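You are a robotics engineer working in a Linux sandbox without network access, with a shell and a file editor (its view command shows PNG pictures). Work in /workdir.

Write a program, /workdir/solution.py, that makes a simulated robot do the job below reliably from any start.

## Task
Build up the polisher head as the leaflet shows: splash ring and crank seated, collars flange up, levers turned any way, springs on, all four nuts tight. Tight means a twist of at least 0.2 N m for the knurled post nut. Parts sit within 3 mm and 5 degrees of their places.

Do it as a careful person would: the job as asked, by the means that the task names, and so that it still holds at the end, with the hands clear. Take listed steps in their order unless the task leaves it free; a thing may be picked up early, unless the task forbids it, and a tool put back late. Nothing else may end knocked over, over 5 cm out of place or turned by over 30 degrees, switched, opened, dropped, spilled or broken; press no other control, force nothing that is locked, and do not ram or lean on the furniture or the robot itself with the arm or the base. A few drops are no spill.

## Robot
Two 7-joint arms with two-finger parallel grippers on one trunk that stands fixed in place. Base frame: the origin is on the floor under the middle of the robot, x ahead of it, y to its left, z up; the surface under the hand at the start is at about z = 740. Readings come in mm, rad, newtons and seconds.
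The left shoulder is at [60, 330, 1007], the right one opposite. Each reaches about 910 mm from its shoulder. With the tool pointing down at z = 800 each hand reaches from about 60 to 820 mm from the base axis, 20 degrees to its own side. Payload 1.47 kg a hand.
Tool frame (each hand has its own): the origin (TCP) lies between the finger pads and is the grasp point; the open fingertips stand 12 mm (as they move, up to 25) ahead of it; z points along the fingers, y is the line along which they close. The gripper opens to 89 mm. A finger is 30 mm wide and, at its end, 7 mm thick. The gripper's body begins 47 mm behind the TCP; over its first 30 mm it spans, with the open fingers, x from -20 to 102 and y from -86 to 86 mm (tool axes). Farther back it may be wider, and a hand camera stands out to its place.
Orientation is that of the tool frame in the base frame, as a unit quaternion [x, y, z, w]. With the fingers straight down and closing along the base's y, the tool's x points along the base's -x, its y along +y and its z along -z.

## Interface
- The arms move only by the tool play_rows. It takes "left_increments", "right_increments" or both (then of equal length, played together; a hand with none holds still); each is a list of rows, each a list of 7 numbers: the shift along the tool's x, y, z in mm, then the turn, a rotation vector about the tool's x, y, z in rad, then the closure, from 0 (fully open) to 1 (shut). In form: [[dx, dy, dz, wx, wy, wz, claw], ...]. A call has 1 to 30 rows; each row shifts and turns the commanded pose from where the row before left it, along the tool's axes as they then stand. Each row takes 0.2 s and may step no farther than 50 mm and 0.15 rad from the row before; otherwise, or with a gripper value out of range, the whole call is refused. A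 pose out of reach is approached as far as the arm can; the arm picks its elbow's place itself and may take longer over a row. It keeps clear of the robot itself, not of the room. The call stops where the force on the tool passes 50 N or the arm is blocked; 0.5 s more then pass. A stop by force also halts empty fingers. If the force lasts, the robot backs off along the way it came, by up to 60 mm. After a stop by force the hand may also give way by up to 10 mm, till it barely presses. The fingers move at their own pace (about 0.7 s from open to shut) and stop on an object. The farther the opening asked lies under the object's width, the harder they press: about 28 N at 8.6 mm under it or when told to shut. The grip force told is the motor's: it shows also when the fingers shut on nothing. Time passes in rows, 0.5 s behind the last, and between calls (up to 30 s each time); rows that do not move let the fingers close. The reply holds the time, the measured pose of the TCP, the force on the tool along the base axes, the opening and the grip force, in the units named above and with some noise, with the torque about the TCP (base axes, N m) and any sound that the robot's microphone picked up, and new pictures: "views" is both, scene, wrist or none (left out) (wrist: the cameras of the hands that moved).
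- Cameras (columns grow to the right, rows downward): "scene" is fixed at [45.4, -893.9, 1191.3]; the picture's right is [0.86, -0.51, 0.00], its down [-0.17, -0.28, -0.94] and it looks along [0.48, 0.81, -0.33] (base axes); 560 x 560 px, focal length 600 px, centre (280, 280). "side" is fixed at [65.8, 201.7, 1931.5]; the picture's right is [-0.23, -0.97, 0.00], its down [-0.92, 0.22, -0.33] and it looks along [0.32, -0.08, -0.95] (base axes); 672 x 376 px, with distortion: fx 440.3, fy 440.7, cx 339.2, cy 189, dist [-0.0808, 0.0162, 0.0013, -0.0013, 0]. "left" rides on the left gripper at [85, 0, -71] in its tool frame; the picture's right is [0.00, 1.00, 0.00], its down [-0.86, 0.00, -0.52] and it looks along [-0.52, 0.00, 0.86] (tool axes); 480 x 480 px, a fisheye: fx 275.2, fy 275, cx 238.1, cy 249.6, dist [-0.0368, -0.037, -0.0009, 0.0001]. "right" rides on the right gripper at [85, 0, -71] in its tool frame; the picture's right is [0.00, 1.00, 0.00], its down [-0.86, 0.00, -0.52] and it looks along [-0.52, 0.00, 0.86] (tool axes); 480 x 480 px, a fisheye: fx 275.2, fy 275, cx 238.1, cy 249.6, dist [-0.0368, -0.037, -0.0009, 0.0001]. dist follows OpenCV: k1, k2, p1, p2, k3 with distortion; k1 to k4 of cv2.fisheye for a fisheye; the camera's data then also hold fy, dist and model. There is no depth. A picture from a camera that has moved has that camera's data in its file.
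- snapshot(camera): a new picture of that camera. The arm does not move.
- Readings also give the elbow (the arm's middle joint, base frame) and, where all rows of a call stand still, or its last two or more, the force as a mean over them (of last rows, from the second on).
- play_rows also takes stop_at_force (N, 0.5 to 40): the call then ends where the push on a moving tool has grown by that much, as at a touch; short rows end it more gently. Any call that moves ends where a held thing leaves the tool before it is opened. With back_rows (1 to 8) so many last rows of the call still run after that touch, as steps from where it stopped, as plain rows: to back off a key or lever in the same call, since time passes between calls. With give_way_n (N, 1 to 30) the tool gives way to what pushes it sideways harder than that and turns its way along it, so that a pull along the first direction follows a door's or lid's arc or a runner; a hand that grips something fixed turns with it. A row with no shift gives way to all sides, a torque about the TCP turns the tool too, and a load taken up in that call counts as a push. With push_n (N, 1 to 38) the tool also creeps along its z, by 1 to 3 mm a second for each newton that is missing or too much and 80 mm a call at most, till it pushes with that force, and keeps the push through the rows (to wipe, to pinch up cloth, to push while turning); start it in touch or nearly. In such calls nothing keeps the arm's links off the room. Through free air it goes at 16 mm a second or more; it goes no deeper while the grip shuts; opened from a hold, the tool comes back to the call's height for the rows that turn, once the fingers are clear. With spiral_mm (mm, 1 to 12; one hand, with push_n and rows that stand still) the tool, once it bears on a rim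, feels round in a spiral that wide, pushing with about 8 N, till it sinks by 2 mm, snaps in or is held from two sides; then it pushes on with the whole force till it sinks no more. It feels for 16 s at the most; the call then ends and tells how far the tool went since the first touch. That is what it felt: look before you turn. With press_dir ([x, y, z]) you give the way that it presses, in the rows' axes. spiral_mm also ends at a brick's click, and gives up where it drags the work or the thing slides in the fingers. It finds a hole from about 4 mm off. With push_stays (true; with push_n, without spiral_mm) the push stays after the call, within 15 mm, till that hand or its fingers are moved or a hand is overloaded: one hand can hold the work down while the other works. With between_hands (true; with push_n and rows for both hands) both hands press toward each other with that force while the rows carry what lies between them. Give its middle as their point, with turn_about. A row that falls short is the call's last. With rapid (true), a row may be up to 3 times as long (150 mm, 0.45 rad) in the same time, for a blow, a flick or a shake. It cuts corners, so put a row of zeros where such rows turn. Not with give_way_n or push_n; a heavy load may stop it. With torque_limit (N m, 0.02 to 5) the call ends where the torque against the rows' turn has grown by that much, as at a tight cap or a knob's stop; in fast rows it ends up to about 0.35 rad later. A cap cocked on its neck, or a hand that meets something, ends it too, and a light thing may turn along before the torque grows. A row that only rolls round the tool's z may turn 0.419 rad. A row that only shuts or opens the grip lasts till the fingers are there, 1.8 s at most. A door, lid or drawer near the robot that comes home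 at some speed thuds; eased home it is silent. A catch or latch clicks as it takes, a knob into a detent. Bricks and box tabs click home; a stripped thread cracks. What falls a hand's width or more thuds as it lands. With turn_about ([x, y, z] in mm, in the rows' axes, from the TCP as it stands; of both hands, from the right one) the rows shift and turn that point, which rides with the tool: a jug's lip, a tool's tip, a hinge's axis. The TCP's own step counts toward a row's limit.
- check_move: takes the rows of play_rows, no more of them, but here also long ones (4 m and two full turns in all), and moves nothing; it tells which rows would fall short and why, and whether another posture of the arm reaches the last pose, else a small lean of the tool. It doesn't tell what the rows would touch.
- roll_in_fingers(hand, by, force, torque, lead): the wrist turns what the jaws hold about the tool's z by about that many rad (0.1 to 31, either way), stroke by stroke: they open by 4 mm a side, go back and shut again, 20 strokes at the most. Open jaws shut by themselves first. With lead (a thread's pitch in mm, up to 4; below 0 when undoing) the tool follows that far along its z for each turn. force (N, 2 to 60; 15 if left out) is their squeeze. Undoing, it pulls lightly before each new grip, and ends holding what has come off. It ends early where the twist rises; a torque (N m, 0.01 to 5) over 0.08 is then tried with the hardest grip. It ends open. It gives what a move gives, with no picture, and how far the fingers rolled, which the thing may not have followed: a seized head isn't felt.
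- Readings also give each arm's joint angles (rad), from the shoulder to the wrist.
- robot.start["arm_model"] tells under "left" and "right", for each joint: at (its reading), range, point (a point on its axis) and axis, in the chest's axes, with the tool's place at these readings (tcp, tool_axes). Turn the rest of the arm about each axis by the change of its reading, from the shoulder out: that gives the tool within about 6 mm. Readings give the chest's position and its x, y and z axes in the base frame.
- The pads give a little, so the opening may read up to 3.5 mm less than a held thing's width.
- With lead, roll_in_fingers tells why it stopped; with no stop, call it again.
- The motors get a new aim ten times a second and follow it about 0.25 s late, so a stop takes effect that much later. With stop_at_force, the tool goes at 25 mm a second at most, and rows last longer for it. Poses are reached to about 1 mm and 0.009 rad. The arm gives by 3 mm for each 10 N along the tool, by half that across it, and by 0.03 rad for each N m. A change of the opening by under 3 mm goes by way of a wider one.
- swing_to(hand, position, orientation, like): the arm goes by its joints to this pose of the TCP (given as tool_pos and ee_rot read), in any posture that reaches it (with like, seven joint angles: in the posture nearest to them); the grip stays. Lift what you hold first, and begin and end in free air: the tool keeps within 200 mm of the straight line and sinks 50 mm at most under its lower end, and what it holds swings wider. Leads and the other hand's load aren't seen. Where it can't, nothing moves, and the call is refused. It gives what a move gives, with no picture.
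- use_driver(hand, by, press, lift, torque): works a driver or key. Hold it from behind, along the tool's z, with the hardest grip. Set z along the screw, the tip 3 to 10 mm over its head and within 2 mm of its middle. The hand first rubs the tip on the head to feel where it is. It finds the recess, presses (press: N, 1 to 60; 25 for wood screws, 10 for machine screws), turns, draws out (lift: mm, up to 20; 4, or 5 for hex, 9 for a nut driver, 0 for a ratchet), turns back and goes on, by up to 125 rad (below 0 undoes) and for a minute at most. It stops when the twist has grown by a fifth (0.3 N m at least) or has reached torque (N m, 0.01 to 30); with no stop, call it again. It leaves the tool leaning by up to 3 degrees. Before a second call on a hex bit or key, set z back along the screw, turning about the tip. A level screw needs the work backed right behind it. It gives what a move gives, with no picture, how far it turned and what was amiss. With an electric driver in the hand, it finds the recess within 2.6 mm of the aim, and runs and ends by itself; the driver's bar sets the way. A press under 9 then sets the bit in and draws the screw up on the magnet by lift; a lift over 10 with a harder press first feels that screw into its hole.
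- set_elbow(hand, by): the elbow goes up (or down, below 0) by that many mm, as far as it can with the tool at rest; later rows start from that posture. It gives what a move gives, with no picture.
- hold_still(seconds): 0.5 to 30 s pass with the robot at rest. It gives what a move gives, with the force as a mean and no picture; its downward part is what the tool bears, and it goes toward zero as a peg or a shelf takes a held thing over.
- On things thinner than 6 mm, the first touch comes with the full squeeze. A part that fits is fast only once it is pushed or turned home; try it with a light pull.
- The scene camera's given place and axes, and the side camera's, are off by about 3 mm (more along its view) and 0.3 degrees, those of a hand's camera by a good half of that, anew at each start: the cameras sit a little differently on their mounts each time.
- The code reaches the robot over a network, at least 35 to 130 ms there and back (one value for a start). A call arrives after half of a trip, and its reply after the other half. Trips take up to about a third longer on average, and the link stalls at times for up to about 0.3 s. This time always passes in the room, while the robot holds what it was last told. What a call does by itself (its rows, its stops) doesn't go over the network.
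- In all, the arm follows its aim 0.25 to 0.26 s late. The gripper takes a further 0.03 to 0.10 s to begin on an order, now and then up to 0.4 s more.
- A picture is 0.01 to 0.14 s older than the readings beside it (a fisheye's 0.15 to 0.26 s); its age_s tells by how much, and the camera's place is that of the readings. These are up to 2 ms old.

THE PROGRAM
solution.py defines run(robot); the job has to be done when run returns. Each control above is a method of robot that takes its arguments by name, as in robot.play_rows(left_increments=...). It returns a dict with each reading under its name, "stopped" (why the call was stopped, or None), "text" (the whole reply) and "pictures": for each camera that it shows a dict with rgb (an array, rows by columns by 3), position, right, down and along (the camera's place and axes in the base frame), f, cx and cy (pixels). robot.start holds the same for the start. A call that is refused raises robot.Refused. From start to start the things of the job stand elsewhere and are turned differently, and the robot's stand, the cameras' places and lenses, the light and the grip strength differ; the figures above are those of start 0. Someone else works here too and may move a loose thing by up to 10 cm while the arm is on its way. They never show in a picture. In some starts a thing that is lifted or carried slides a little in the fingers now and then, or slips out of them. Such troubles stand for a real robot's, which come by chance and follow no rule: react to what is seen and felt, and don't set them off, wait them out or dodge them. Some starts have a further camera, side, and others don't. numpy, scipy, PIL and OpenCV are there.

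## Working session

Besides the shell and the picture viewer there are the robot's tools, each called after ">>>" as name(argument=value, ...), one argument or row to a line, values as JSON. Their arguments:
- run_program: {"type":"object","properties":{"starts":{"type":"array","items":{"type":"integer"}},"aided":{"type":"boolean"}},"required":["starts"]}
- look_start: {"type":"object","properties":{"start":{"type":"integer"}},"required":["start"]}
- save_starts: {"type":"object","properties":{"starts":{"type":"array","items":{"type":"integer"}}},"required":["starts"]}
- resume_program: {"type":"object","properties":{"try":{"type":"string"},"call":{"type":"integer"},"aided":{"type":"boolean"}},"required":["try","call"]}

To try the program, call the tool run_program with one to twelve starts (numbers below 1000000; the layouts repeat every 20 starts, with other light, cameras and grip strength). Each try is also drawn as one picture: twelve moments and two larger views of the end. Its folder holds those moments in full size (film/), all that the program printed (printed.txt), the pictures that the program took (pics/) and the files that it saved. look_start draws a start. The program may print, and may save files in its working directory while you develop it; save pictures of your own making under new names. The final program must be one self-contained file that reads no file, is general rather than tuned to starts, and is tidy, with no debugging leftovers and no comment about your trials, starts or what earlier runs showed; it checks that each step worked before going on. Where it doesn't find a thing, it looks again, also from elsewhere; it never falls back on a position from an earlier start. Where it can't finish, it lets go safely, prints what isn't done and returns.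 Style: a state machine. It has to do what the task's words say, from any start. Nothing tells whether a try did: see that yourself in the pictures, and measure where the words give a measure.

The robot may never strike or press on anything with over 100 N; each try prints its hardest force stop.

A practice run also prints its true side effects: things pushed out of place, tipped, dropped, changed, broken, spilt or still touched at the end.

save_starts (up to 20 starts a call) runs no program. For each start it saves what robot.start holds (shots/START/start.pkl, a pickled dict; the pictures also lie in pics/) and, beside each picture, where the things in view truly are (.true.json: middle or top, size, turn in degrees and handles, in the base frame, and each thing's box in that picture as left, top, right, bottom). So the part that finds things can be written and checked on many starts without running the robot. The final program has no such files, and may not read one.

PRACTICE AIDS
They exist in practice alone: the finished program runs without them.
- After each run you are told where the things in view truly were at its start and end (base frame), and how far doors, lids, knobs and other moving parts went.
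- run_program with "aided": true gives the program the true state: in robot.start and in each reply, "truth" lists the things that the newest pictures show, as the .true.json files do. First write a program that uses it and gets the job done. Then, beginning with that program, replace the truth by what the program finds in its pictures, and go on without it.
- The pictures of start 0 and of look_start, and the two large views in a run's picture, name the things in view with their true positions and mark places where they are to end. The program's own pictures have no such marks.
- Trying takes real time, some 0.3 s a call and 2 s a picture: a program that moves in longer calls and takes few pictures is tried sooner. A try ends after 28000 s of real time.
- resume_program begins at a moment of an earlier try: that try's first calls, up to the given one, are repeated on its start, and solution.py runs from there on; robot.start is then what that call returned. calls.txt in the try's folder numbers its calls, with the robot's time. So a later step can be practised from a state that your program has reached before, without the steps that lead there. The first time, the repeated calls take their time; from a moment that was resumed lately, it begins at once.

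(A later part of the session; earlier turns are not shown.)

```bash
cd /workdir; cat src/e_bench.py src/f_arm.py
```

```text
# ---------------------------------------------------------------- what is on the bench

def middle_of(kind):
    return (kind.skin[0].min(0) + kind.skin[0].max(0)) / 2


def pads(pose, offsets):
    return [pose.apply([x, y, 0])[:2] for x, y in offsets]


class Bench:
    """The fixtures, the loose parts and the parts already in place."""

    def __init__(self, plate, strip, leaflet, outline):
        self.plate, self.strip, self.leaflet, self.outline = plate, strip, leaflet, outline
        self.loose, self.placed = [], []

    @property
    def posts(self):
        return pads(self.plate, itertools.product((-POST_OFFSET, POST_OFFSET), repeat=2))

    @property
    def pegs(self):
        return pads(self.strip, [(0, y) for y in PEG_OFFSETS]) if self.strip else []

    def seats(self, kind):
        """The places of this kind that are still empty."""
        centres = self.posts if kind.count == 4 else [self.plate.p[:2]]
        return [Pose([*centre, kind.seat], self.plate.R) for centre in centres
                if not any(part.kind is kind and flat_distance(part.pose.p, centre) < 20 for part in self.placed)]

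    def on_plate(self, part):
        return np.abs(self.plate.local(part.points.mean(0))[:2]).max() < PLATE_HALF

    def supports(self, point):
        """The heights on which a part near this point may rest."""
        if self.strip and np.all(np.abs(self.strip.local(point)[:2]) < np.add(STRIP_HALF, 20)):
            return [BENCH, STRIP_TOP]
        return [BENCH]

    def fixture_points(self):
        clouds = [self.plate.apply(block(PLATE_HALF + 2, PLATE_HALF + 2, BENCH - PLATE_TOP, 0, 6.0)),
                  self.plate.apply(lathe([(0, BOSS_TOP - PLATE_TOP), (BOSS_RADIUS, BOSS_TOP - PLATE_TOP)], 6.0)[0]),
                  pin(7, BOSS_TOP, STUB_TOP, self.plate.p[:2])]
        clouds += [pin(POST_RADIUS, PLATE_TOP, POST_TIP, post) for post in self.posts]
        clouds += [pin(PEG_RADIUS, STRIP_TOP, PEG_TOP, peg) for peg in self.pegs]
        if self.strip:
            clouds.append(self.strip.apply(block(*STRIP_HALF, BENCH - STRIP_TOP, 0, 4.0)))
        if self.leaflet:
            half, slope, back = LEAFLET_HALF + 8, [LEAFLET_DEPTH, 0, LEAFLET_HEIGHT], [LEAFLET_DEPTH, 0, 0]
            clouds.append(self.leaflet.apply(sheet([-8, -half, 0], slope, [0, 2 * half, 0], 7.0)))
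            sides = [sheet([-8, y, 0], back, [0, 0, LEAFLET_HEIGHT], 7.0) for y in (-half, half)]
            clouds += [self.leaflet.apply(p[p[:, 2] * LEAFLET_DEPTH < (p[:, 0] + 8) * LEAFLET_HEIGHT]) for p in sides]
        return np.concatenate(clouds)

    def obstacles(self, without=None):
        """Points on everything but one part."""
        return np.concatenate([self.fixture_points()] + [part.points[::2] for part in self.loose + self.placed if part is not without])

    def room_for(self, part):
        """How far a part, seen from above, is from everything else."""
        return float(cKDTree(self.obstacles(part)[:, :2]).query(part.points[:, :2])[0].min())

    def free_spots(self, part):
        """Points on the mat with room for this part, and how much room each has to spare."""
        spots = sheet([*self.outline.min(0)[:2], BENCH], *np.diag(np.ptp(self.outline, axis=0))[:2], 15.0)
        sides = ConvexHull(self.outline[:, :2]).equations
        inside = -(spots[:, :2] @ sides[:, :2].T + sides[:, 2]).max(1)
        room = np.minimum(cKDTree(self.obstacles(part)[:, :2]).query(spots[:, :2])[0], inside)
        spare = room - np.linalg.norm(part.kind.skin[0][:, :2] - middle_of(part.kind)[:2], axis=1).max()
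        return spots[spare > 15], spare[spare > 15]

    # Finding the loose parts.

    def searchable(self, view, pegs=True):
        """For each colour, the pixels where it can only belong to a loose part."""
        room = ~view.mask_of([np.concatenate([self.outline, self.outline - UP])])
        known = [body for part in self.placed if part.kind is not RING for body in part.bodies]
        if self.leaflet:
            wedge = [(x, y, z) for y in (-LEAFLET_HALF - 8, LEAFLET_HALF + 8) for x, z in (
                (-5, 0), (LEAFLET_DEPTH + 30, 0), (LEAFLET_DEPTH + 30, LEAFLET_HEIGHT + 60))]
            known.append(self.leaflet.apply(wedge))
        coloured = ~grown(room | view.mask_of(known), 3)
        steel = [self.plate.apply(box_corners(PLATE_HALF + 2, PLATE_HALF + 2, BENCH - PLATE_TOP, 0))]
        steel += [drum_corners(POST_RADIUS + 1, PLATE_TOP, POST_TIP, post) for post in self.posts]
        steel += [drum_corners(PEG_RADIUS + 1, STRIP_TOP, PEG_TOP, peg) for peg in self.pegs if pegs]
        return {"blue": coloured, "brass": coloured.copy(), "grey": coloured & ~view.mask_of(steel, 2)}

    def update(self, view, held=None):
        """Checks the known parts against a view, forgets those that are gone and adds new ones."""
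        free = self.searchable(view)

        def explain(part, margin=3):
            cover = view.mask_of(part.bodies, margin)
            for mask in free.values():
                mask &= ~cover

        if held:
            explain(held, 12)
        for part in sorted(self.loose, key=lambda part: np.linalg.norm(part.pose.p - view.pose.p)):
            if steepness(view, part.pose.p) > 0.55 and not self.confirm(part, view, free[part.kind.colour]):
                self.loose.remove(part)
            else:
                explain(part)
        for colour, mask in free.items():
            for _ in range(2):
                new = [part for part in map(functools.partial(self.recognise, view, colour, mask), blobs(view, colour, mask)) if part]
                for part in new:
                    self.add(part)
                    explain(part)
                if not new:
                    break

    def forget(self, view):
        """Drops what is known of the parts that this view shows well, so that they are judged anew."""
        self.loose = [part for part in self.loose if steepness(view, part.pose.p) < 0.7
                      or lookup(view.clear, view.project(part.points)).min() < 0.5]

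    def confirm(self, part, view, mask):
        """Measures a known part again; False if the view shows that it is not there."""
        matcher = Matcher(part.kind, view, view.evidence(part.kind.colour, mask), part.pose.p)
        judged, agreement = matcher.agreement(part.pose)
        if judged < 0.7 or (agreement > 0.2 and matcher.range > max(part.seen_from, 200)):
            return True
        pose, _ = refine([matcher], part.pose, [2, 2, 0, 0, 0, 4 * (part.kind.keyed or part.pose.tilt > 45)], rounds=10)
        if matcher.agreement(pose)[1] < 0.2:
            return matcher.range > 1.5 * part.seen_from and agreement > -0.6
        part.inspected &= flat_distance(pose.p, part.pose.p) < 6
        part.pose, part.seen_from = pose, matcher.range
        return True

    def recognise(self, view, colour, mask, blob):
        """The part that best explains a blob of this colour; None if none does or too little of it is in view."""
        pixel, point, area = blob
        evidence, best = view.evidence(colour, mask), (None, 0.0)
        for kind in KINDS:
            matcher = Matcher(kind, view, evidence, point)
            if kind.colour != colour or not 0.2 < area / (np.pi * kind.radius ** 2 * (1 + kind.keyed)) < 3.5:
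                continue
            pose, score = identify([matcher], pixel, self.supports(point))
            judged, agreement = matcher.agreement(pose)
            if agreement > 0.35 and score > best[1]:
                best = (Part(kind, pose, matcher.range) if judged > 0.7 else None, score)
        return best[0]

    def inspect(self, part, views):
        """Finds from two views what a part is and how it lies; None if they do not both show one."""
        colour, middle = part.kind.colour, part.points.mean(0)
        self.loose = [other for other in self.loose if other is not part and not twins(other, part)]
        masks = [self.searchable(view, pegs=False)[colour] & ~view.mask_of([body for other in self.loose for body in other.bodies], 1)
                 for view in views]
        near = [blob for blob in blobs(views[0], colour, masks[0]) if flat_distance(blob[1], middle) < 35]
        if not near:
            return None
        pixel = np.average([blob[0] for blob in near], 0, [area * np.exp(-(flat_distance(point, middle) / 22) ** 2) for _, point, area in near])
        best = (None, 0.0)
        for kind in KINDS:
            if kind.colour != colour or (kind is RING) != (part.kind is RING):
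                continue
            matchers = [Matcher(kind, view, view.evidence(colour, mask), middle) for view, mask in zip(views, masks)]
            pose, score = identify(matchers, pixel, self.supports(middle))
            if kind is NUT and pose.R[:, 2] @ part.pose.R[:, 2] < -0.5:   # both of its ends look alike
                pose = turned_over(kind, pose)
            found = Part(kind, self.settled(kind, pose), matchers[0].range, True, part.failures, part.bad_grips)
            if score > best[1] and found.points[:, 2].min() > BENCH - 4 and min(m.agreement(pose)[1] for m in matchers) > 0.4:
                best = (found, score)
        if best[0]:
            self.loose.append(best[0])
        return best[0]

    def settled(self, kind, pose):
        """The pose with what is known of how parts rest: on a support, and square if nearly so."""
        for roll, pitch in kind.rests[:1] if kind is LEVER else kind.rests:
            rest = turn("y", pitch) @ turn("x", roll)
            if angle_between(pose.R[2], rest[2]) < (5 if kind is LEVER else 20):
                pose = Pose(pose.p, tipped(pose.R @ rest[2], UP) @ pose.R)
        lowest = pose.apply(kind.skin[0])[:, 2].min()
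        support = min(self.supports(pose.p), key=lambda z: abs(z - lowest))
        return pose.shifted((support - lowest) * UP) if abs(support - lowest) < 4 else pose

    def add(self, new):
        """Adds a part; of two that are in the same place, the one seen from nearer is kept."""
        known = [part for part in self.loose if twins(part, new)]
        if all(part.seen_from > new.seen_from for part in known):
            self.loose = [part for part in self.loose if part not in known] + [new]


def twins(a, b):
    """Whether two parts are so close that they must be one."""
    return a.kind.colour == b.kind.colour and flat_distance(a.points.mean(0), b.points.mean(0)) < 0.6 * (a.kind.radius + b.kind.radius)


def steepness(view, point):
    """The sine of the camera's elevation over a point."""
    return float(unit(view.pose.p - point)[2])


def blobs(view, colour, mask):
    """Pixel, place and area (mm², as the camera faces it) of each patch of a colour."""
    shown = view.evidence(colour, mask) > 0.2
    shown = cv2.morphologyEx(np.uint8(shown), cv2.MORPH_OPEN, np.ones((2, 2), np.uint8)) > 0
    count, labels = cv2.connectedComponents(np.uint8(grown(shown, 2)))
    found = []
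    for label in range(1, count):
        rows, columns = np.nonzero(shown & (labels == label))
        pixel = np.array([columns.mean(), rows.mean()])
        point = view.point_at(pixel, BENCH + 15)
        area = len(rows) * (np.linalg.norm(point - view.pose.p) / view.focal[0]) ** 2
        if area > 60 and steepness(view, point) > 0.55:
            found.append((pixel, point, area))
    return found


# ---------------------------------------------------------------- the arms

PARKING = {"left": (330, 560, 1025), "right": (330, -520, 1025)}
MAX_DRIFT = 1.3


class Trouble(Exception):
    """A step did not work."""


def facing_down(position, yaw):
    return Pose(position, turn("z", yaw) @ DOWN)


def lean_and_yaw(R):
    """Splits a tool's rotation into a lean from straight down (rotation vector) and a yaw."""
    lean = tipped(-UP, R[:, 2])
    return Rotation.from_matrix(lean).as_rotvec(), heading((lean.T @ R @ DOWN)[:, 0])


class Arm:
    """One arm with its gripper and camera.

    The wrist's swing is the tool's yaw counted from where the camera faces the arm's own shoulder;
    the last joint covers it from about 0 to 360 degrees and cannot go round.
    """

    OPEN, REACH, NEAREST, WRIST_LIMIT = 89.0, 636.0, 210.0, 2.6

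    def __init__(self, robot, name):
        self.robot, self.name, self.side = robot, name, 1 if name == "left" else -1
        start = robot.start
        self.shoulder = np.add(start["chest position"], start["arm_model"][name]["point"][0] @ np.array(start["chest axes"]))
        self.claw, self.mount_error = 0.0, np.zeros(3)
        self.read(start)

    def read(self, reply):
        self.reply = reply
        self.pose = Pose(reply[self.name + "_tool_pos"], Rotation.from_quat(reply[self.name + "_ee_rot"]).as_matrix())
        self.gap = reply[self.name + "_finger_gap"]
        self.shoulder_turn, *_, self.wrist = reply[self.name + "_joint angles"]

    def view(self, reply=None):
        """The picture of a reply, by default the last."""
        reply = reply or self.reply
        tool = Pose(reply[self.name + "_tool_pos"], Rotation.from_quat(reply[self.name + "_ee_rot"]).as_matrix())
        return View(reply["pictures"][self.name], tool, reply[self.name + "_finger_gap"], self.mount_error)

    # Where the arm can go.

    def swing(self, pose):
        swing = self.side * (lean_and_yaw(pose.R)[1] - heading(pose.p - self.shoulder)) % 360
        if pose is self.pose:
            swing += 360 * round((np.degrees(self.wrist) + 180 - swing) / 360)
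        return swing

    def swung(self, position, swing):
        """The pose straight down over a point with this swing."""
        return facing_down(position, heading(np.subtract(position, self.shoulder)) + self.side * swing)

    def stretch(self, pose):
        """How far the arm has to reach for a pose, as a share of what it can."""
        flange, along = pose.backed(247).p - self.shoulder, pose.R[:, 2]
        return np.linalg.norm(flange - 76 * unit(flange - (flange @ along) * along)) / self.REACH

    def in_range(self, pose):
        return self.stretch(pose) < 1 and flat_distance(pose.backed(247).p, self.shoulder) > self.NEAREST

    def reaches(self, pose):
        return self.in_range(pose) and 20 < self.swing(pose) < 340

    def within_reach(self, pose):
        """The pose, drawn toward the shoulder or away from it if need be."""
        inward = unit((self.shoulder - pose.p) * [1, 1, 0])
        return next(filter(self.in_range, (pose.shifted(by * inward) for by in sorted(range(-200, 200, 4), key=abs))), pose)

    def path(self, start, goal, step=40.0, angle=0.14):
        """Poses from start to goal, no more than a step (mm) and an angle (rad) apart."""
        (lean0, _), (lean1, _) = lean_and_yaw(start.R), lean_and_yaw(goal.R)
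        swing0, swing1 = self.swing(start), self.swing(goal)
        if abs(wrap(swing1 - swing0)) < 15:
            swing1 = swing0 + wrap(swing1 - swing0)

        def at(t):
            level = self.swung(start.p + t * (goal.p - start.p), swing0 + t * (swing1 - swing0))
            return Pose(level.p, Rotation.from_rotvec(lean0 + t * (lean1 - lean0)).as_matrix() @ level.R)

        probes = Rotation.from_matrix([at(t).R for t in np.linspace(0, 1, 13)])
        turning = 12 * (probes[:-1].inv() * probes[1:]).magnitude().max()
        count = int(max(np.linalg.norm(goal.p - start.p) / step, turning / angle)) + 1
        return [at(t) for t in np.linspace(0, 1, count + 1)[1:]]

    def rows(self, waypoints, step=40.0, angle=0.14):
        """The rows that lead through the waypoints, with a pause at each."""
        rows, last = [], self.pose
        for waypoint in waypoints:
            for pose in self.path(last, waypoint, step, angle):
                move = last.inverse() @ pose
                rows.append([*move.p.tolist(), *Rotation.from_matrix(move.R).as_rotvec().tolist(), self.claw])
                last = pose
            rows.append(self.still())
            last = waypoint
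        return rows

    def can_follow(self, waypoints):
        rows = [row for row in self.rows(waypoints, 400.0, 1.2) if any(row[:6])]
        try:
            return self.name + " hand would fall short" not in self.robot.check_move(**{self.name + "_increments": rows})
        except self.robot.Refused:
            return False

    def drift(self):
        """How far (rad) the first joint is turned away from the hand; it creeps toward its end as the arm works."""
        return self.shoulder_turn + self.side * np.radians(heading(self.pose.p - self.shoulder))

    # Moving.

    def straighten(self):
        """Brings the elbow back over the line from the shoulder to the wrist; the tool may lean toward the other arm."""
        pose = self.pose
        lean, bearing = np.radians([angle_between(pose.R[:, 2], -UP), heading(pose.backed(247).p - self.shoulder)])
        like = np.array([-self.side * bearing, -0.2, 0.0, 2.3, 0.7 * lean, 1.3 + 0.5 * lean, np.radians(self.swing(pose) - 180) - lean])
        if abs(self.shoulder_turn - like[0]) > MAX_DRIFT / 2:
            with contextlib.suppress(self.robot.Refused):
                self.read(self.robot.swing_to(hand=self.name, position=pose.p.tolist(), like=like.tolist(),
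                                              orientation=Rotation.from_matrix(pose.R).as_quat().tolist()))

    def parking(self):
        return self.swung(PARKING[self.name], np.clip(self.swing(self.pose), 30, 330))

    def reach_across(self, pose):
        """Goes from the parking place to a level pose that points toward the other arm."""
        self.move(Pose([pose.p[0], 300 * self.side, pose.p[2]], pose.R))
        self.straighten()
        self.move(pose)

    def still(self):
        return [0.0] * 6 + [self.claw]

    def play(self, rows, look=False, **options):
        """Plays any number of rows; returns why they were stopped, or None."""
        calls = [rows[i:i + 30] for i in range(0, len(rows), 30)]
        for call in calls:
            views = "wrist" if look and call is calls[-1] else "none"
            self.read(self.robot.play_rows(**{self.name + "_increments": call}, views=views, **options))
            stopped = self.reply["stopped"] or next((line for line in self.reply["text"].splitlines() if "out of reach" in line), None)
            if stopped:
                return stopped
        return None

    def move(self, *waypoints, look=False, step=40.0):
        """Goes through free air; with look, returns the view from the last waypoint."""
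        stopped = self.play(self.rows(waypoints, step) + [self.still()] * look, look)
        if stopped or np.linalg.norm(self.pose.p - waypoints[-1].p) > 12:
            raise Trouble(f"the {self.name} hand did not get to its aim: {stopped}")
        return self.view() if look else None

    def home_in(self, goal, tolerance=0.6):
        """Corrects small errors by shifts alone, since turns bring new ones."""
        for _ in range(4):
            if flat_distance(self.pose.p, goal.p) < tolerance:
                break
            self.move(Pose(goal.p, self.pose.R))

    def feel(self, goal, force=6.0, step=3.0):
        """Goes slowly to the goal; True if a touch ends the move."""
        return bool(self.play(self.rows([goal], step)[:-1], stop_at_force=force))

    def set_gap(self, gap):
        """Sets the opening that the next rows ask for."""
        self.claw = float(np.clip(1 - gap / self.OPEN, 0, 1))

    def grip(self, gap):
        self.set_gap(gap)
        self.play([self.still()])

    def roll(self, angle, advance=0.0, **options):
        """Rolls about the tool's z (rad) while going this far along it; returns why it was stopped, or None."""
        count = int(abs(angle) / 0.41) + 1
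        return self.play([[0.0, 0.0, advance / count, 0.0, 0.0, angle / count, self.claw]] * count, **options)

    def roll_room(self, direction):
        """How far (rad) the wrist can still roll clockwise (1) or counter-clockwise (-1)."""
        return max(self.WRIST_LIMIT + direction * self.side * self.wrist, 0.0)


def gripper_boxes(gap):
    """Lower and upper corners of boxes round the gripper (tool frame); all but the fingers have a margin."""
    half, tip = gap / 2, fingertip(gap)
    knuckle_y, knuckle_z = np.interp(gap, [8, 40, 89], [56, 70, 86]), np.interp(gap, [8, 40, 89], [-40, -47, -66])
    boxes = [((-30, -60, -90), (30, 60, -42)), ((-46, -60, -160), (46, 60, -90)), ((-52, -52, -300), (52, 52, -160)),
             ((66, -24, -104), (116, 24, -56)), ((20, -21, -140), (100, 21, -84)), ((-66, -26, -126), (-30, 26, -72))]
    for x, y0, y1, z0, z1 in ((15, half, half + 7.5, tip - 42, tip), (9.5, half, half + 14.2, tip - 52, tip - 11),
                              (18, half + 3, half + 36, -90, tip - 44), (20, half + 3, knuckle_y + 5, -90, knuckle_z + 12)):
        boxes += [((-x, y0, z0), (x, y1, z1)), ((-x, -y1, z0), (x, -y0, z1))]
    return np.array(boxes, float)


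def clearance(tool, boxes, obstacles=np.zeros((0, 3)), floor=BENCH):
    """The least distance from boxes that ride on the tool to the floor and to obstacle points within 30 mm."""
    centres, halves = boxes.mean(1), np.ptp(boxes, axis=1) / 2
    room = float((tool.apply(centres)[:, 2] - halves @ np.abs(tool.R[2])).min()) - floor
    points = tool.local(obstacles[obstacles[:, 2] > floor + room - 30])
    points = points[np.all((points > boxes[:, 0].min(0) - 30) & (points < boxes[:, 1].max(0) + 30), 1)]
    if len(points):
        beyond = np.maximum(np.abs(points[:, None] - centres) - halves, 0)
        room = min(room, float(np.sqrt(dot(beyond, beyond).min())))
    return room
```

```bash
cd /workdir; cat dev/t32.py; cat dev/hooks.py; cat dev/x5.py; cat dev/x4.py; cat dev/build.sh; cat dev/ed.py
```

```text
from off import *
import time,multiprocessing as mp
# offline: random landings -> chain of plans
def mk(run,s):
    C,B=hlog(run,s);R=FakeRobot(start(s%20));R.check_move=lambda **k:''
    return B,R
RUNS=[(23,s) for s in (40,44,45,46,47,52,58,11,16,42,48)]
DATA=[mk(*r) for r in RUNS]
def scene(seed):
    rng=np.random.default_rng(seed);B,R=DATA[seed%len(DATA)]
    while True:
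        b=hbench(B,B[rng.integers(len(B))]['n']);kind=next((k for k in KINDS if b.seats(k)),None)
        c=[p for p in b.loose if p.kind is kind]
        if c and kind is not RING: break
    p=c[rng.integers(len(c))];seat=b.seats(kind)[0];o=p.pose.p.copy();tree=cKDTree(b.obstacles(p))
    rests={LEVER:[(0,13),(90,0),(-90,0),(180,0)],NUT:[(0,0),(0,90),(0,180)]}.get(kind,kind.rests)
    while True:
        roll,pitch=rests[rng.integers(len(rests))];Rm=turn('z',rng.uniform(0,360))@turn('y',pitch)@turn('x',roll)
        xy=(o+(seat.p-o)*rng.uniform(0,1))[:2]+rng.normal(0,45,2)
        p.pose=Pose([*xy,BENCH-(kind.skin[0]@Rm[2]).min()],Rm)
        if tree.query(p.points)[0].min()>2.5 and not b.on_plate(p) and xy[0]>215 and not(b.strip and (np.abs(b.strip.local(p.points)[:,:2])<STRIP_HALF).all(1).any()) and not (b.leaflet and b.leaflet.local(p.pose.p)[0]>0 and abs(b.leaflet.local(p.pose.p)[1])<220): break
    return b,p,[Arm(R,'right'),Arm(R,'left')]
def one(seed):
    b,p,arms=scene(seed);t=time.time();chain=[];p0=p.pose
    info=(seed,p.kind.name,round(p.pose.tilt),b.plate.local(p.pose.p)[:2].round(),round(b.room_for(p)))
    for i in range(5):
        pl=Planner(b,arms,p,lambda a:None).plan()
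        if pl is None: chain.append('NONE');break
        if pl.seats: chain.append('seat');break
        if pl.taker:
            chain.append('hand');q=Planner(b,arms,p,lambda a:None);g=next(q.mat_places(pl.taker.arm,pl.taker.grip),None)
            if g is None: chain.append('NOSPOT');break
        else: g=pl.goal;chain.append('mat%d'%round(g.tilt))
        if g.tilt<60: g=Pose(g.p,tipped(g.R@turn("y",p.kind.rests[0][1])[2],UP)@g.R)
        g=b.settled(p.kind,g);p.pose=g.shifted((BENCH-g.apply(p.kind.skin[0])[:,2].min())*UP)
    return info,chain,time.time()-t
if __name__=='__main__':
    import collections
    with mp.Pool() as P: res=P.map(one,range(int(sys.argv[1]),int(sys.argv[2])),1)
    cnt=collections.Counter((i[1],i[2],' '.join(c)) for i,c,t in res)
    for k in sorted(cnt): print(k,cnt[k])
    for i,c,t in res:
        if c[-1]!='seat': print(i,c,round(t))
    print('time',np.percentile([t for *_,t in res],[50,90,100]))


# ==== development hooks ====
import pickle as _pk, time as _tm, traceback as _tb, resource as _rs
np.set_printoptions(precision=1, suppress=True, linewidth=200)
_T = open("trace.txt", "w", buffering=1); _L = open("log.pkl", "wb"); _S = dict(clock=0.0, state="", n=0)
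def _t(*a): __builtins__["print"](*a, file=_T) if isinstance(__builtins__, dict) else __builtins__.print(*a, file=_T)
def print(*a): _t("  !!", *a)
class _Proxy:
    def __init__(s, r): s.r = r; s.start = r.start; s.Refused = r.Refused; s.job = None
    def __getattr__(s, name):
        def call(**k):
            rep = getattr(s.r, name)(**k); _S["n"] += 1
            d = {a: b for a, b in rep.items() if a not in ("pictures",)}
            d["pictures"] = {c: dict(p, rgb=cv2.imencode(".png", p["rgb"])[1]) for c, p in (rep.get("pictures") or {}).items()}
            j = s.job; h = k.get("hand") or next((a[:-11] for a in k if a.endswith("_increments")), j.arm and j.arm.name)
            _pk.dump(dict(n=_S["n"], state=_S["state"], name=name, args=k, reply=d, hand=h, kind=j.part and j.part.kind.name,
                          err={a.name: a.mount_error for a in j.arms}, held=j.held and (j.held.p, j.held.R), part=j.part and (j.part.pose.p, j.part.pose.R)), _L); _L.flush()
            if name == "check_move":
                if any("short" in a for a in rep): _t("    check:", rep["text"].replace("\n", " ")[:200])
                return rep
            _S["clock"] = rep["clock"]
            opts = {a: b for a, b in k.items() if "incre" not in a and a not in ("views", "hand", "position", "orientation", "like")}
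            _t(f"    {_S['n']} {rep['clock']:.0f}s {h[0]}{"" if name == "play_rows" else " " + name} n{len(k.get(h + '_increments', []))}", opts or "", rep[h + "_tool_pos"], "F", rep[h + "_wrist_force"], "Tz", rep[h + "_wrist_torque"][2],
               "g", rep[h + "_finger_gap"], "j1 %.1f j7 %.1f" % tuple(rep[h + "_joint angles"][::6]), "PIC" if d["pictures"] else "", (rep["stopped"] or "")[:150])
            return rep
        return call
def _wrap(name):
    f = getattr(Job, name)
    def g(self):
        _S["state"] = name; c = _tm.process_time()
        p = self.part
        _t(f"{name} {_S['clock']:.0f}s", p.kind.name + f" {p.pose.p} tilt {p.pose.tilt:.0f} yaw {p.pose.yaw:.0f} f{p.failures}" if p and name != "choose" else "")
        if name == "choose" and self.bench:
            b = self.bench; pose = lambda q: q and (q.p, q.R)
            _pk.dump(dict(n=_S["n"], bench=dict(plate=pose(b.plate), strip=pose(b.strip), leaflet=pose(b.leaflet), outline=b.outline,
                     loose=[(q.kind.name, pose(q.pose)) for q in b.loose], placed=[(q.kind.name, pose(q.pose)) for q in b.placed])), _L)
        r = f(self)
        if name == "approach" and self.plan:
            q = self.plan; _t("  plan", q.arm.name, "seat" if q.seats else "MAT", q.goal.p, "tilt %.0f" % q.goal.tilt, "open", q.opening, "square", q.grip.square)
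        if name == "carry" and self.held:
            n = self.plan.grip.pose.inverse(); _t("  held", self.held.p, "d", self.held.p - n.p, Rotation.from_matrix(self.held.R @ n.R.T).as_rotvec(degrees=True))
        if name in ("survey", "measure_plate") and self.bench:
            b = self.bench; _t("  plate", b.plate.p.round(2).tolist(), "%.2f" % b.plate.yaw, [a.mount_error for a in self.arms], [sum(q.kind is k for q in b.loose) for k in KINDS])
        if _tm.process_time() - c > 2: _t("  cpu %.1f" % (_tm.process_time() - c))
        return r
    g.__name__ = name; setattr(Job, name, g)
for _n in "survey measure_plate search choose inspect approach grasp turn_over put_aside carry seat run_down tighten return_to_nut let_go set_down recover".split() + globals().get("_MORE", []):
    if hasattr(Job, _n): _wrap(_n)
def run(robot):
    t = _tm.time(); p = _Proxy(robot); p.job = Job(p)
    try: p.job.run()
    except Exception: _t(_tb.format_exc()); raise
    finally: _t("real %.0f cpu %.0f mem %d" % (_tm.time() - t, _tm.process_time(), _rs.getrusage(_rs.RUSAGE_SELF).ru_maxrss / 1000))

# ---- stress: let parts fall while they are carried (dev only)
_X = dict(rng=None, left=None, count={})
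_carry, _play = Job.carry, Arm.play
def _carry2(self):
    k = (self.part.kind.name, len(self.bench.placed)); n = _X["count"].get(k, 0)
    _X["left"] = None
    if n == 0 and _X["rng"].random() < 0.85 or n == 1 and _X["rng"].random() < 0.1:
        _X["left"], _X["job"], _X["key"] = int(_X["rng"].integers(2, 20)), self, k
    try: return _carry(self)
    finally: _X["left"] = None
_carry2.__name__ = "carry"
def _play2(self, rows, look=False, **options):
    k = _X["left"]
    if k is None or options: return _play(self, rows, look, **options)
    _X["left"] = None
    plate, poses = _X["job"].bench.plate, [self.pose]
    for r in rows: poses.append(poses[-1] @ Pose(r[:3], Rotation.from_rotvec(r[3:6]).as_matrix()))
    k = min(k, len(rows) - 3, 25)
    far = lambda i: np.abs(plate.local((poses[min(i, len(poses) - 1)] @ _X["job"].held).p)[:2]).max() > _OFF + _X["job"].part.kind.radius
    while k > 0 and not (far(k) and far(k + 1)): k -= 1
    if k <= 0: return _play(self, rows, look, **options)
    _X["count"][_X["key"]] = _X["count"].get(_X["key"], 0) + 1
    claw = float(np.clip(1 - (self.gap + 25) / self.OPEN, 0, 1))
    _play(self, [r if i < k - 1 else r[:6] + [claw] for i, r in enumerate(rows[:k + 3])])
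    self.grip(0)
    print("DROP", _X["job"].part.kind.name, poses[k].p)
    return "dropped"
_OFF = 125
Job.carry, Arm.play = _carry2, _play2
def _run_down(self):
    self.arm.grip(0); self.arm.roll(min(self.arm.roll_room(1), 3.0), 1.5); self.thread.tight = True
    self.part.pose = self.part.pose.shifted(6 * UP)
    return self.let_go
Job.run_down = _run_down
MAX_TROUBLES, MAX_SEARCHES = 70, 2
_run0 = run
def run(robot):
    _X["rng"] = np.random.default_rng(int(abs(robot.start["left_tool_pos"][0] * 10)))
    _run0(robot)

# ---- drop parts over the plate and record views
_carry = Job.carry
_X = dict(script=None, rng=None)
def _due(self):
    return _X["script"][0][0] if _X["script"] else None
def _record(self, kind):
    arm, plate = self.arm, self.bench.plate
    _S["state"] = "plate_view"
    self.use(min(self.arms, key=lambda arm: flat_distance(arm.shoulder, plate.p))); arm = self.arm
    arm.set_gap(arm.OPEN)
    T = {}
    for pose in sorted((facing_down([*plate.p[:2], 950], plate.yaw + yaw) for yaw in (-90, 90)), key=lambda p: abs(arm.swing(p) - arm.swing(arm.pose))):
        v = self.travel(pose, look=True)
        for t in arm.reply["truth"]: T[tuple(t["centre"])] = t
    on = [t for t in T.values() if kind and kind.name in t["name"] and flat_distance(t["centre"], plate.p) < 200 and tuple(t["centre"]) not in _X.setdefault("seen", set())]
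    _X.setdefault("seen", set()).update(T)
    print("dropped", kind and kind.name, [(plate.local(t["centre"]).round().tolist(), t["tilt"]) for t in on])
    _S["state"] = "close_view"
    for t in on[:1]:
        if t["centre"][2] > 780:
            pose = arm.swung([*t["centre"][:2], 930], np.clip(arm.swing(arm.pose), 30, 330))
            for y in (-60, 60): self.travel(arm.within_reach(pose @ Pose([0, y, 0])), look=True)
def _carry2(self):
    kind, drop = _X["script"][0]
    if not drop or self.part.kind is not kind: return _carry(self)
    arm, rng = self.arm, _X["rng"]
    for _ in range(50):
        spot = self.bench.plate.apply([*rng.uniform(-100, 100, 2), 0]); d = unit((spot - arm.pose.p) * [1, 1, 0])
        a, b = (arm.swung([*(spot + k * d)[:2], 925], np.clip(arm.swing(arm.pose), 40, 320)) for k in (-75, 45))
        if arm.reaches(a) and arm.reaches(b): break
    else: return _carry(self)
    self.travel(a); arm.set_gap(arm.gap + 30); arm.play(arm.rows([b]) + [arm.still()] * 5)
    self.held = None; _X["script"].pop(0)
    _record(self, kind)
    return self.choose
_let_go = Job.let_go
def _let_go2(self):
    r = _let_go(self)
    if r == self.choose:
        _X["script"].pop(0)
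        if self.part.kind in (CRANK, RING): _record(self, None)
    return r
Job.due, Job.carry, Job.let_go = _due, _carry2, _let_go2
_run0 = run
def run(robot):
    seed = int(abs(robot.start["left_tool_pos"][0] * 10)); _X["rng"] = np.random.default_rng(seed)
    _X["script"] = [(RING, 0), (CRANK, seed % 4 == 0), (COLLAR, 0), (COLLAR, 1), (LEVER, 1), (SPRING, 1), (COLLAR, 1), (LEVER, 1), (NUT, 1)]
    _run0(robot)
cd /workdir; cat src/*.py > main.py; cat main.py dev/hooks.py $1 > solution.py
def sub(f,a,b,n=1):
    p='/workdir/src/'+f; s=open(p).read(); assert s.count(a)>=1,(f,a); assert n==0 or s.count(a)==n,(f,a,s.count(a)); open(p,'w').write(s.replace(a,b))
def between(f,a,b,new):
    p='/workdir/src/'+f; s=open(p).read(); i=s.index(a); j=s.index(b,i+1) if b else len(s); open(p,'w').write(s[:i]+new+s[j:])
```

```bash
cd /workdir; cat src/a_base.py src/d_parts.py
```

```text
"""Builds up the polisher head: ring, crank, collars, levers, springs, nuts.

Lengths are in mm, angles in degrees unless named otherwise, and poses are in the base frame.
"""
import contextlib
import functools
import itertools
from dataclasses import dataclass

import cv2
import numpy as np
from scipy.optimize import least_squares
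from scipy.spatial import ConvexHull, cKDTree
from scipy.spatial.transform import Rotation

# Dimensions of the bench and the fixtures on it.
BENCH = 740.0
PLATE_TOP, PLATE_HALF = 786.0, 113.0
BOSS_TOP, BOSS_RADIUS, STUB_TOP = 792.0, 48.0, 802.0
POST_TIP, POST_OFFSET, POST_RADIUS = 866.5, 94.0, 6.0
STRIP_TOP, STRIP_HALF = 752.0, (25.0, 135.0)
PEG_TOP, PEG_RADIUS, PEG_OFFSETS = 768.0, 5.0, (-105.0, -35.0, 35.0, 105.0)
LEAFLET_HALF, LEAFLET_DEPTH, LEAFLET_HEIGHT = 212.0, 170.0, 295.0

UP = np.array([0.0, 0.0, 1.0])
DOWN = np.diag([-1.0, 1.0, -1.0])


# ---------------------------------------------------------------- geometry

def turn(axis, degrees):
    """Rotation matrix about 'x', 'y' or 'z'."""
    return Rotation.from_euler(axis, degrees, degrees=True).as_matrix()


def unit(v):
    v = np.asarray(v, float)
    return v / (np.linalg.norm(v, axis=-1, keepdims=True) + 1e-12)


def heading(v):
    return float(np.degrees(np.arctan2(v[1], v[0])))


def wrap(degrees):
    return (degrees + 180.0) % 360.0 - 180.0


def angle_between(a, b):
    return float(np.degrees(np.arccos(np.clip(unit(a) @ unit(b), -1.0, 1.0))))


def tipped(a, b):
    """The least rotation that takes direction a to direction b."""
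    return Rotation.from_rotvec(unit(np.cross(a, b)) * angle_between(a, b), degrees=True).as_matrix()


def flat_distance(a, b):
    return float(np.hypot(a[0] - b[0], a[1] - b[1]))


class Pose:
    """A position p and a rotation R."""

    def __init__(self, p=(0.0, 0.0, 0.0), R=None):
        self.p = np.array(p, float)
        self.R = np.eye(3) if R is None else np.array(R, float)

    def __matmul__(self, other):
        return Pose(self.apply(other.p), self.R @ other.R)

    def apply(self, points):
        return np.asarray(points, float) @ self.R.T + self.p

    def local(self, points):
        return (np.asarray(points, float) - self.p) @ self.R

    def inverse(self):
        return Pose(-self.p @ self.R, self.R.T)

    def shifted(self, by):
        return Pose(self.p + by, self.R)

    def backed(self, distance):
        """A tool pose drawn back along its fingers."""
        return self.shifted(-distance * self.R[:, 2])

    def at_height(self, z):
        return Pose([self.p[0], self.p[1], z], self.R)

    @property
    def tilt(self):
        return angle_between(self.R[:, 2], UP)

    @property
    def yaw(self):
        return heading(self.R[:, 0])


def circle(radius, z, count=48, centre=(0.0, 0.0)):
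    """Points and tangents of a level circle."""
    a = (np.arange(count) + 0.5) * 2 * np.pi / count
    points = np.stack([centre[0] + radius * np.cos(a), centre[1] + radius * np.sin(a), np.full(count, z)], 1)
    return points, np.stack([-np.sin(a), np.cos(a), np.zeros(count)], 1)


def segment(a, b, count):
    """Points and tangents of a straight edge."""
    return np.linspace(a, b, count), np.tile(unit(np.subtract(b, a)), (count, 1))


def joined(*curves):
    return tuple(np.concatenate(column) for column in zip(*curves))


def box_corners(half_x, half_y, z0, z1):
    return np.array(list(itertools.product((-half_x, half_x), (-half_y, half_y), (z0, z1))))


def drum_corners(radius, z0, z1, centre=(0.0, 0.0)):
    return np.concatenate([circle(1.04 * radius, z, 12, centre)[0] for z in (z0, z1)])


def sheet(corner, side_a, side_b, step):
    """A grid of points on a parallelogram."""
    a, b = (np.linspace(0, 1, int(np.linalg.norm(side) / step) + 2)[:, None] * side for side in (side_a, side_b))
    return (np.asarray(corner) + a[:, None] + b).reshape(-1, 3)


def block(half_x, half_y, z0, z1, step):
    """A grid of points on the top and the sides of a box."""
    x, y, z = np.diag([2 * half_x, 2 * half_y, z0 - z1])
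    corner = np.array([-half_x, -half_y, z1])
    return np.concatenate([sheet(corner + offset, a, b, step)
                           for offset, a, b in ((0, x, y), (0, x, z), (y, x, z), (0, y, z), (x, y, z))])


def pin(radius, z0, z1, centre):
    """Points on an upright pin."""
    return np.concatenate([circle(radius, z, 8, centre)[0] for z in np.arange(z1, z0, -4.0)])


# ---------------------------------------------------------------- the parts

def lathe(profile, step, frame=Pose()):
    """Points, normals and areas on the surface that a profile of (radius, z) corners sweeps about z."""
    bands = []
    for (r0, z0), (r1, z1) in zip(profile, profile[1:]):
        length = np.hypot(r1 - r0, z1 - z0)
        rows = max(1, round(length / step))
        for t in (np.arange(rows) + 0.5) / rows:
            radius = r0 + t * (r1 - r0)
            count = max(6, int(2 * np.pi * radius / step))
            points, tangents = circle(radius, z0 + t * (z1 - z0), count)
            normals = (np.cross(tangents, UP) * (z0 - z1) + UP * (r1 - r0)) / length
            bands.append((frame.apply(points), normals @ frame.R.T, np.full(count, 2 * np.pi * radius * length / rows / count)))
    return joined(*bands)


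def slab(half_x, half_y, half_z, step, frame):
    """Points, normals and areas on the faces of a box."""
    half, faces = np.array([half_x, half_y, half_z]), []
    for axis, side in itertools.product(range(3), (-1, 1)):
        counts = np.maximum(1, np.round(2 * half / step)).astype(int)
        ticks = [[side * h] if i == axis else (2 * (np.arange(n) + 0.5) / n - 1) * h for i, (h, n) in enumerate(zip(half, counts))]
        points = np.array(list(itertools.product(*ticks)))
        faces.append((frame.apply(points), np.tile(side * frame.R[:, axis], (len(points), 1)),
                      np.full(len(points), 4 * half.prod() / half[axis] / len(points))))
    return joined(*faces)


def rim(radius, z, facing, centre=(0.0, 0.0)):
    """Points, tangents, face normals and lengths along a sharp circular edge of a face that looks up or down."""
    count = int(np.clip(4 * radius, 16, 90))
    points, tangents = circle(radius, z, count, centre)
    return points, tangents, np.tile(facing * UP, (count, 1)), np.full(count, 2 * np.pi * radius / count)


def flank(profile, frame=Pose()):
    """Axis points, directions, radii, flares and lengths along a round body whose two outlines show."""
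    pieces = []
    for (r0, z0), (r1, z1) in zip(profile, profile[1:]):
        length = np.hypot(r1 - r0, z1 - z0)
        count = int(length / 2) + 1
        t = (np.arange(count) + 0.5) / count
        pieces.append((frame.apply(np.outer(z0 + t * (z1 - z0), UP)), np.tile(frame.R[:, 2], (count, 1)), r0 + t * (r1 - r0),
                       np.full(count, (r1 - r0) / (z1 - z0)), np.full(count, length / count)))
    return joined(*pieces)


@dataclass(eq=False)
class Kind:
    """A kind of part. Its frame sits in the middle of its top face, with z up its bore."""

    name: str
    count: int
    colour: str
    mirrors: bool          # polished: faces that reflect the bench do not show its colour
    radius: float
    height: float
    skin: tuple            # surface points, normals, areas
    rims: tuple
    flanks: tuple
    bodies: list           # corners of convex pieces that cover it
    core: tuple            # bore, radius, bottom and top of the tube that hides the rest from view
    rests: list            # (roll, pitch) in which it may lie; the first is the upright one
    keyed: bool            # its turn about z shows
    seat: float            # height of its top face when assembled
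    width: float           # between the fingers
    depth: float           # how far the fingertips reach below its top face


def round_kind(name, count, colour, mirrors, profile, step, rims, rests, seat, width, depth):
    """A part turned from a profile of (radius, z) corners, which runs outward along its top and down."""
    radius, height = max(r for r, _ in profile), -min(z for _, z in profile)
    walls = [(a, b) for a, b in zip(profile, profile[1:]) if a[0] == b[0] and a[1] > b[1]]
    widest = next(wall for wall in walls if wall[0][0] == radius)
    return Kind(name, count, colour, mirrors, radius, height, lathe(profile, step), joined(*[rim(*r) for r in rims]),
                joined(*map(flank, walls)), [drum_corners(radius, -height, 0)],
                (profile[0][0], radius, widest[1][1], widest[0][1]), rests, False, seat, width, depth)


def ring_kind():
    ring = round_kind("splash ring", 1, "grey", False, [(50, -13), (86, -13), (86, 0), (90, 0), (90, -16), (50, -16)], 6.0,
                      [(90, 0, 1), (50, -13, 1), (90, -16, -1), (50, -16, -1)], [(0, 0)], PLATE_TOP + 16, 8.0, 11.0)
    ring.core = (0.0, 0.0, -1.0, 0.0)
    return ring


def crank_kind():
    throw = (7.0, 0.0)
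    crank = round_kind("crank", 1, "brass", False, [(0, 0), (27.2, 0), (28, -0.8), (28, -15), (0, -15)], 2.8,
                       [(27.5, -0.4, 1), (5.6, 11.6, 1, throw), (27.5, -14.6, -1)],
                       [(0, 0), (0, 90), (0, 202.5)], BOSS_TOP + 15, 56.0, 9.0)
    points, normals, areas = lathe([(0, 12), (5.2, 12)], 1.5, Pose([*throw, 0]))
    crank.skin = joined(crank.skin, (points, normals, -3 * areas))   # the steel pin counts against brass
    crank.rims = joined(crank.rims, rim(7, -15, -1))                 # the socket underneath
    centres, along, radii, flares, lengths = flank([(6, 11), (6, 0.5)], Pose([*throw, 0]))
    crank.flanks = joined(crank.flanks, (centres, along, radii, flares, 4 * lengths))
    crank.bodies.append(drum_corners(6, 0, 12, throw))
    crank.keyed = True
    return crank


HANDLE = Pose([10, 0, -6.5], turn("y", 83))
HANDLE_PROFILE = [(0, 50.5), (4.2, 48.5), (6.6, 44), (7.0, 39), (3.3, 10), (3.3, 2)]


def lever_kind():
    lever = round_kind("lever", 4, "grey", True, [(6.5, 0), (12, 0), (12, -18), (6.5, -18)], 2.2,
                       [(12, 0, 1), (6.5, 0, 1), (12, -18, -1), (6.5, -18, -1)],
                       [(0, 13), (0, 0), (0, -13)] + [(roll, 0) for roll in (-90, -60, -30, 30, 60, 90, 180)],
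                       PLATE_TOP + 49, 24.0, 13.0)
    tab = Pose(R=turn("z", 151)) @ Pose([19, 0, -16.5])
    lever.skin = joined(lever.skin, lathe(HANDLE_PROFILE, 2.2, HANDLE), slab(7.4, 4.5, 1.5, 2.2, tab))
    lever.flanks = joined(lever.flanks, flank(HANDLE_PROFILE, HANDLE))
    lever.bodies += [HANDLE.apply(np.concatenate([circle(r + 0.5, z, 8)[0] for r, z in HANDLE_PROFILE])),
                     tab.apply(box_corners(7.4, 4.5, -1.5, 1.5))]
    lever.keyed = True
    return lever


RING, CRANK, LEVER = ring_kind(), crank_kind(), lever_kind()
COLLAR = round_kind("collar", 4, "grey", True, [(6.5, 0), (16, 0), (16, -4), (13.3, -4), (13.3, -30), (6.5, -30)], 2.4,
                    [(16, 0, 1), (6.5, 0, 1), (13.3, -30, -1), (6.5, -30, -1)], [(0, 0), (0, 84), (0, 180)],
                    PLATE_TOP + 30, 32.0, 11.0)
SPRING = round_kind("spring", 4, "blue", False, [(7.5, 0), (10.2, 0), (10.2, -18), (7.5, -18), (7.5, 0)], 1.9,
                    [(10.2, -1, 1), (10.2, -17, -1)], [(0, 0), (0, 90)], LEVER.seat + 18, 21.0, 14.5)
NUT = round_kind("nut", 4, "brass", False, [(4.5, 0), (11.5, 0), (13.5, -2), (13.5, -16), (4.5, -16), (4.5, 0)], 2.1,
                 [(13.3, -2, 1), (4.5, 0, 1), (13.3, -14, -1), (4.5, -16, -1)], [(0, 0), (0, 90), (0, 180)], SPRING.seat + 16, 26.5, 12.5)
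KINDS = [RING, CRANK, COLLAR, LEVER, SPRING, NUT]


@dataclass(eq=False)
class Part:
    kind: Kind
    pose: Pose
    seen_from: float = np.inf      # distance of the camera that measured the pose
    inspected: bool = False        # its tilt and height are known from two close views
    failures: float = 0.0
    bad_grips: tuple = ()          # rotations of the tool with which it could not be picked up

    @property
    def points(self):
        return self.pose.apply(self.kind.skin[0])

    @property
    def bodies(self):
        return [self.pose.apply(corners) for corners in self.kind.bodies]


def turned_over(kind, pose):
    return pose @ Pose([0, 0, -kind.height], DOWN)


# ---------------------------------------------------------------- matching a part to pictures

EDGE_WEIGHT = 5.0      # mm² of matching colour that one mm of sharp edge is worth


def hidden(kind, points, rays):
    """Whether the part's core lies between these points and the camera."""
    bore, radius, bottom, top = kind.core
    climb = np.where(np.abs(rays[..., 2]) < 1e-4, 1e-4, rays[..., 2])
    a, b = (bottom + 0.3 - points[..., 2]) / climb, (top - 0.3 - points[..., 2]) / climb
    enter, leave = np.maximum(np.minimum(a, b), 0), np.maximum(a, b)
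    x, y, dx, dy = points[..., 0], points[..., 1], rays[..., 0], rays[..., 1]
    nearest = np.clip(-(x * dx + y * dy) / (dx * dx + dy * dy + 1e-6), enter, leave)
    inmost, outmost = ((x + t * dx) ** 2 + (y + t * dy) ** 2 for t in (nearest, leave))
    return (leave > enter) & (inmost < max(radius - 0.4, 0) ** 2) & (outmost > (bore + 0.4) ** 2)


def dot(a, b):
    return np.einsum("...i,...i->...", a, b)


class Matcher:
    """Scores many poses of one kind of part against one view, by its colour's area and by its edges."""

    def __init__(self, kind, view, evidence, near):
        self.kind, self.view, self.evidence = kind, view, evidence
        self.range = float(np.linalg.norm(view.pose.p - near))

    def _frames(self, P, R):
        """For each pose: the camera's place in the part's frame, and the part's axes in the camera's."""
        camera = self.view.pose
        return np.float32(np.einsum("hji,hj->hi", R, camera.p - P))[:, None], np.float32(R.transpose(0, 2, 1) @ camera.R)

    def shown(self, P, R, subset=slice(None)):
        """The pixels of the surface points and the area in which each shows the part's colour."""
        points, normals, areas = (np.float32(column[subset]) for column in self.kind.skin)
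        eye, axes = self._frames(P, R)
        rays = eye - points
        squares = dot(rays, rays)
        rays /= np.sqrt(squares)[..., None]
        facing = np.maximum(dot(rays, normals), 0)
        weight = facing * areas * (self.range ** 2 / squares) * ~hidden(self.kind, points, rays)
        if self.kind.mirrors:
            up = np.float32(R[:, 2])
            weight *= ramp(2 * facing * (up @ normals.T) - dot(rays, up[:, None]), -0.25, 0.1)
        return self.view.pixels((points - eye) @ axes), weight

    def colour_score(self, P, R, subset=slice(None)):
        uv, weight = self.shown(P, R, subset)
        return (weight * lookup(self.evidence, uv)).sum(1)

    def outline(self, P, R):
        """The pixels of the part's edges, their directions and the length that each stands for."""
        eye, axes = self._frames(P, R)
        points, tangents, normals, lengths = map(np.float32, self.kind.rims)
        weight = lengths * ramp(dot(unit(eye - points), normals), 0.0, 0.3)
        curves = [np.broadcast_arrays(points, tangents, weight[..., None])]
        centres, along, radii, flares, lengths = map(np.float32, self.kind.flanks)
        across = np.cross(along, unit(eye - centres))
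        weight = 0.5 * lengths * np.linalg.norm(across, axis=-1)
        for side in (unit(across), -unit(across)):
            curves.append(np.broadcast_arrays(centres + radii[:, None] * side, along + flares[:, None] * side, weight[..., None]))
        points, tangents, weight = (np.concatenate(column, 1) for column in zip(*curves))
        uv = self.view.pixels((points - eye) @ axes)
        heading = unit(self.view.pixels((points + 0.2 * tangents - eye) @ axes) - uv)
        return uv, heading, weight[..., 0] * ~hidden(self.kind, points, unit(eye - points)) * lookup(self.view.clear, uv)

    def edge_score(self, P, R):
        uv, along, weight = self.outline(P, R)
        xx, xy, yy = np.moveaxis(lookup(self.view.slopes, uv, cv2.INTER_CUBIC), -1, 0)
        dx, dy = along[..., 0], along[..., 1]
        step = np.sqrt(np.maximum(xx * dy * dy - 2 * xy * dx * dy + yy * dx * dx - 0.3 * (xx + yy), 0))
        return EDGE_WEIGHT * (weight * (step / (step + 0.8) - 0.15)).sum(1)

    def scorer(self, pose):
        """A score function for poses near this one."""
        points, normals, _ = self.kind.skin
        front = dot(unit(pose.local(self.view.pose.p) - points), normals) > -0.25
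        terms = [self.edge_score]
        if self.evidence is not None:
            terms.append(functools.partial(self.colour_score, subset=front))
        return lambda P, R: sum(term(P, R) for term in terms)

    def sharpness(self, pose):
        """How clearly the part's edges show at this pose (0 to about 0.6)."""
        P, R = pose.p[None], pose.R[None]
        return float(self.edge_score(P, R)[0] / EDGE_WEIGHT / (self.outline(P, R)[2].sum() + 1))

    def agreement(self, pose):
        """The share of the part that can be judged in this view, and how well its colour is found there (-1 to 1)."""
        uv, weight = self.shown(pose.p[None], pose.R[None])
        weight = np.maximum(weight, 0)
        judged = float((weight * lookup(np.float32(self.evidence != 0), uv)).sum())
        return judged / (float(weight.sum()) + 1e-6), float((weight * lookup(self.evidence, uv)).sum()) / (judged + 1e-6)


def part_matcher(kind, view, pose):
    """A matcher for a part in the fingers or on the head, where grey and polished things show no telling colour."""
    return Matcher(kind, view, view.evidence(kind.colour) if kind in (SPRING, NUT) else None, pose.p)


def refine(matchers, pose, sigma, axes=np.eye(3), stiffness=0.5, rounds=14):
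    """Searches near a pose for the best match; returns the pose and its score.

    sigma gives the expected shifts (mm) along, and turns (degrees) about, the three axes; zero fixes one.
    """
    sigma = np.array(sigma, float)
    free = np.flatnonzero(sigma)
    scorers = [matcher.scorer(pose) for matcher in matchers]
    random, batch = np.random.default_rng(0), 10 * len(free)

    def poses(x):
        full = np.zeros((len(x), 6))
        full[:, free] = x * sigma[free]
        return pose.p + full[:, :3] @ axes.T, Rotation.from_rotvec(full[:, 3:] @ axes.T, degrees=True).as_matrix() @ pose.R

    def scores(x):
        return sum(scorer(*poses(x)) for scorer in scorers) - stiffness * (x * x).sum(1)

    mean, spread = np.zeros(len(free)), np.eye(len(free))
    weights = np.log(batch // 4 + 0.5) - np.log(np.arange(batch // 4) + 1)
    weights /= weights.sum()
    for _ in range(rounds):
        steps = random.multivariate_normal(np.zeros(len(free)), spread, batch)
        steps[0] = 0
        best = steps[np.argsort(-scores(mean + steps))[:len(weights)]]
        mean, spread = mean + weights @ best, 0.45 * spread + 0.55 * (best.T * weights) @ best
    P, R = poses(mean[None])
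    return Pose(P[0], R[0]), float(scores(mean[None])[0])


def shows(view, part):
    """Whether the view shows a part on the head where it should be."""
    kind, matcher = part.kind, part_matcher(part.kind, view, part.pose)
    sigma = [1, 1, 1.5, 1, 1, 0] if kind is RING else [0.5, 0.5, 1.5, 0, 0, 4 * kind.keyed]
    fits = [refine([matcher], part.pose.shifted(rise * UP), sigma, stiffness=1.0, rounds=10) for rise in (0, 4, 8, 12)]
    pose, _ = max(fits, key=lambda fit: fit[1])
    return abs(pose.p[2] - part.pose.p[2]) < 3.5 and pose.tilt < 1.5 and matcher.sharpness(pose) > 0.15


def resting_poses(matcher, pixel, support):
    """Every way the part may lie on a support so that its coloured area is centred on this pixel."""
    kind, view = matcher.kind, matcher.view
    options = [(index, turn("z", yaw) @ turn("y", pitch) @ turn("x", roll))
               for index, (roll, pitch) in enumerate(kind.rests)
               for yaw in (range(0, 360, 15) if kind.keyed or pitch % 180 else [0])]
    R = np.array([rotation for _, rotation in options])
    heights = support - (R[:, 2] @ kind.skin[0].T).min(1)
    P = view.point_at(pixel, heights)
    weight = np.maximum(matcher.shown(P, R, slice(None, None, 3))[1], 0) + 1e-6
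    centroids = np.einsum("hij,hj->hi", R, weight @ kind.skin[0][::3] / weight.sum(1, keepdims=True))
    return np.array([index for index, _ in options]), view.point_at(pixel, heights + centroids[:, 2]) - centroids, R


def identify(matchers, pixel, supports):
    """The best pose for a part seen round this pixel of the first view, and its score.

    One view only tells the resting poses apart; with more a lever may also lean on something.
    """
    kind = matchers[0].kind
    rests, P, R = joined(*[resting_poses(matchers[0], pixel, z) for z in supports])
    if len(matchers) > 1:
        rests, P, R = joined(*[(rests, P + [x, y, 0], R) for x, y in itertools.product((-6, 0, 6), repeat=2)])
    rough = sum(matcher.colour_score(P, R, slice(None, None, 3)) for matcher in matchers)
    order = list(np.argsort(-rough))
    tried = {next(i for i in order if rests[i] == rest) for rest in [0, *list(dict.fromkeys(rests[order]))[:len(matchers) + 1]]}
    results = []
    for i in tried:
        yaw = 8 if kind.keyed or kind.rests[rests[i]][1] % 180 else 0
        sigma = [3, 3, 3, 10, 10, yaw] if kind is LEVER and len(matchers) > 1 else [3, 3, 0, 0, 0, yaw]
        pose, score = refine(matchers, Pose(P[i], R[i]), sigma, rounds=8 + 4 * len(matchers))
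        results.append((pose, score * (1.0 if rests[i] == 0 else 0.9 if kind is LEVER or len(matchers) == 1 else 0.95)))
    return max(results, key=lambda result: result[1])
```

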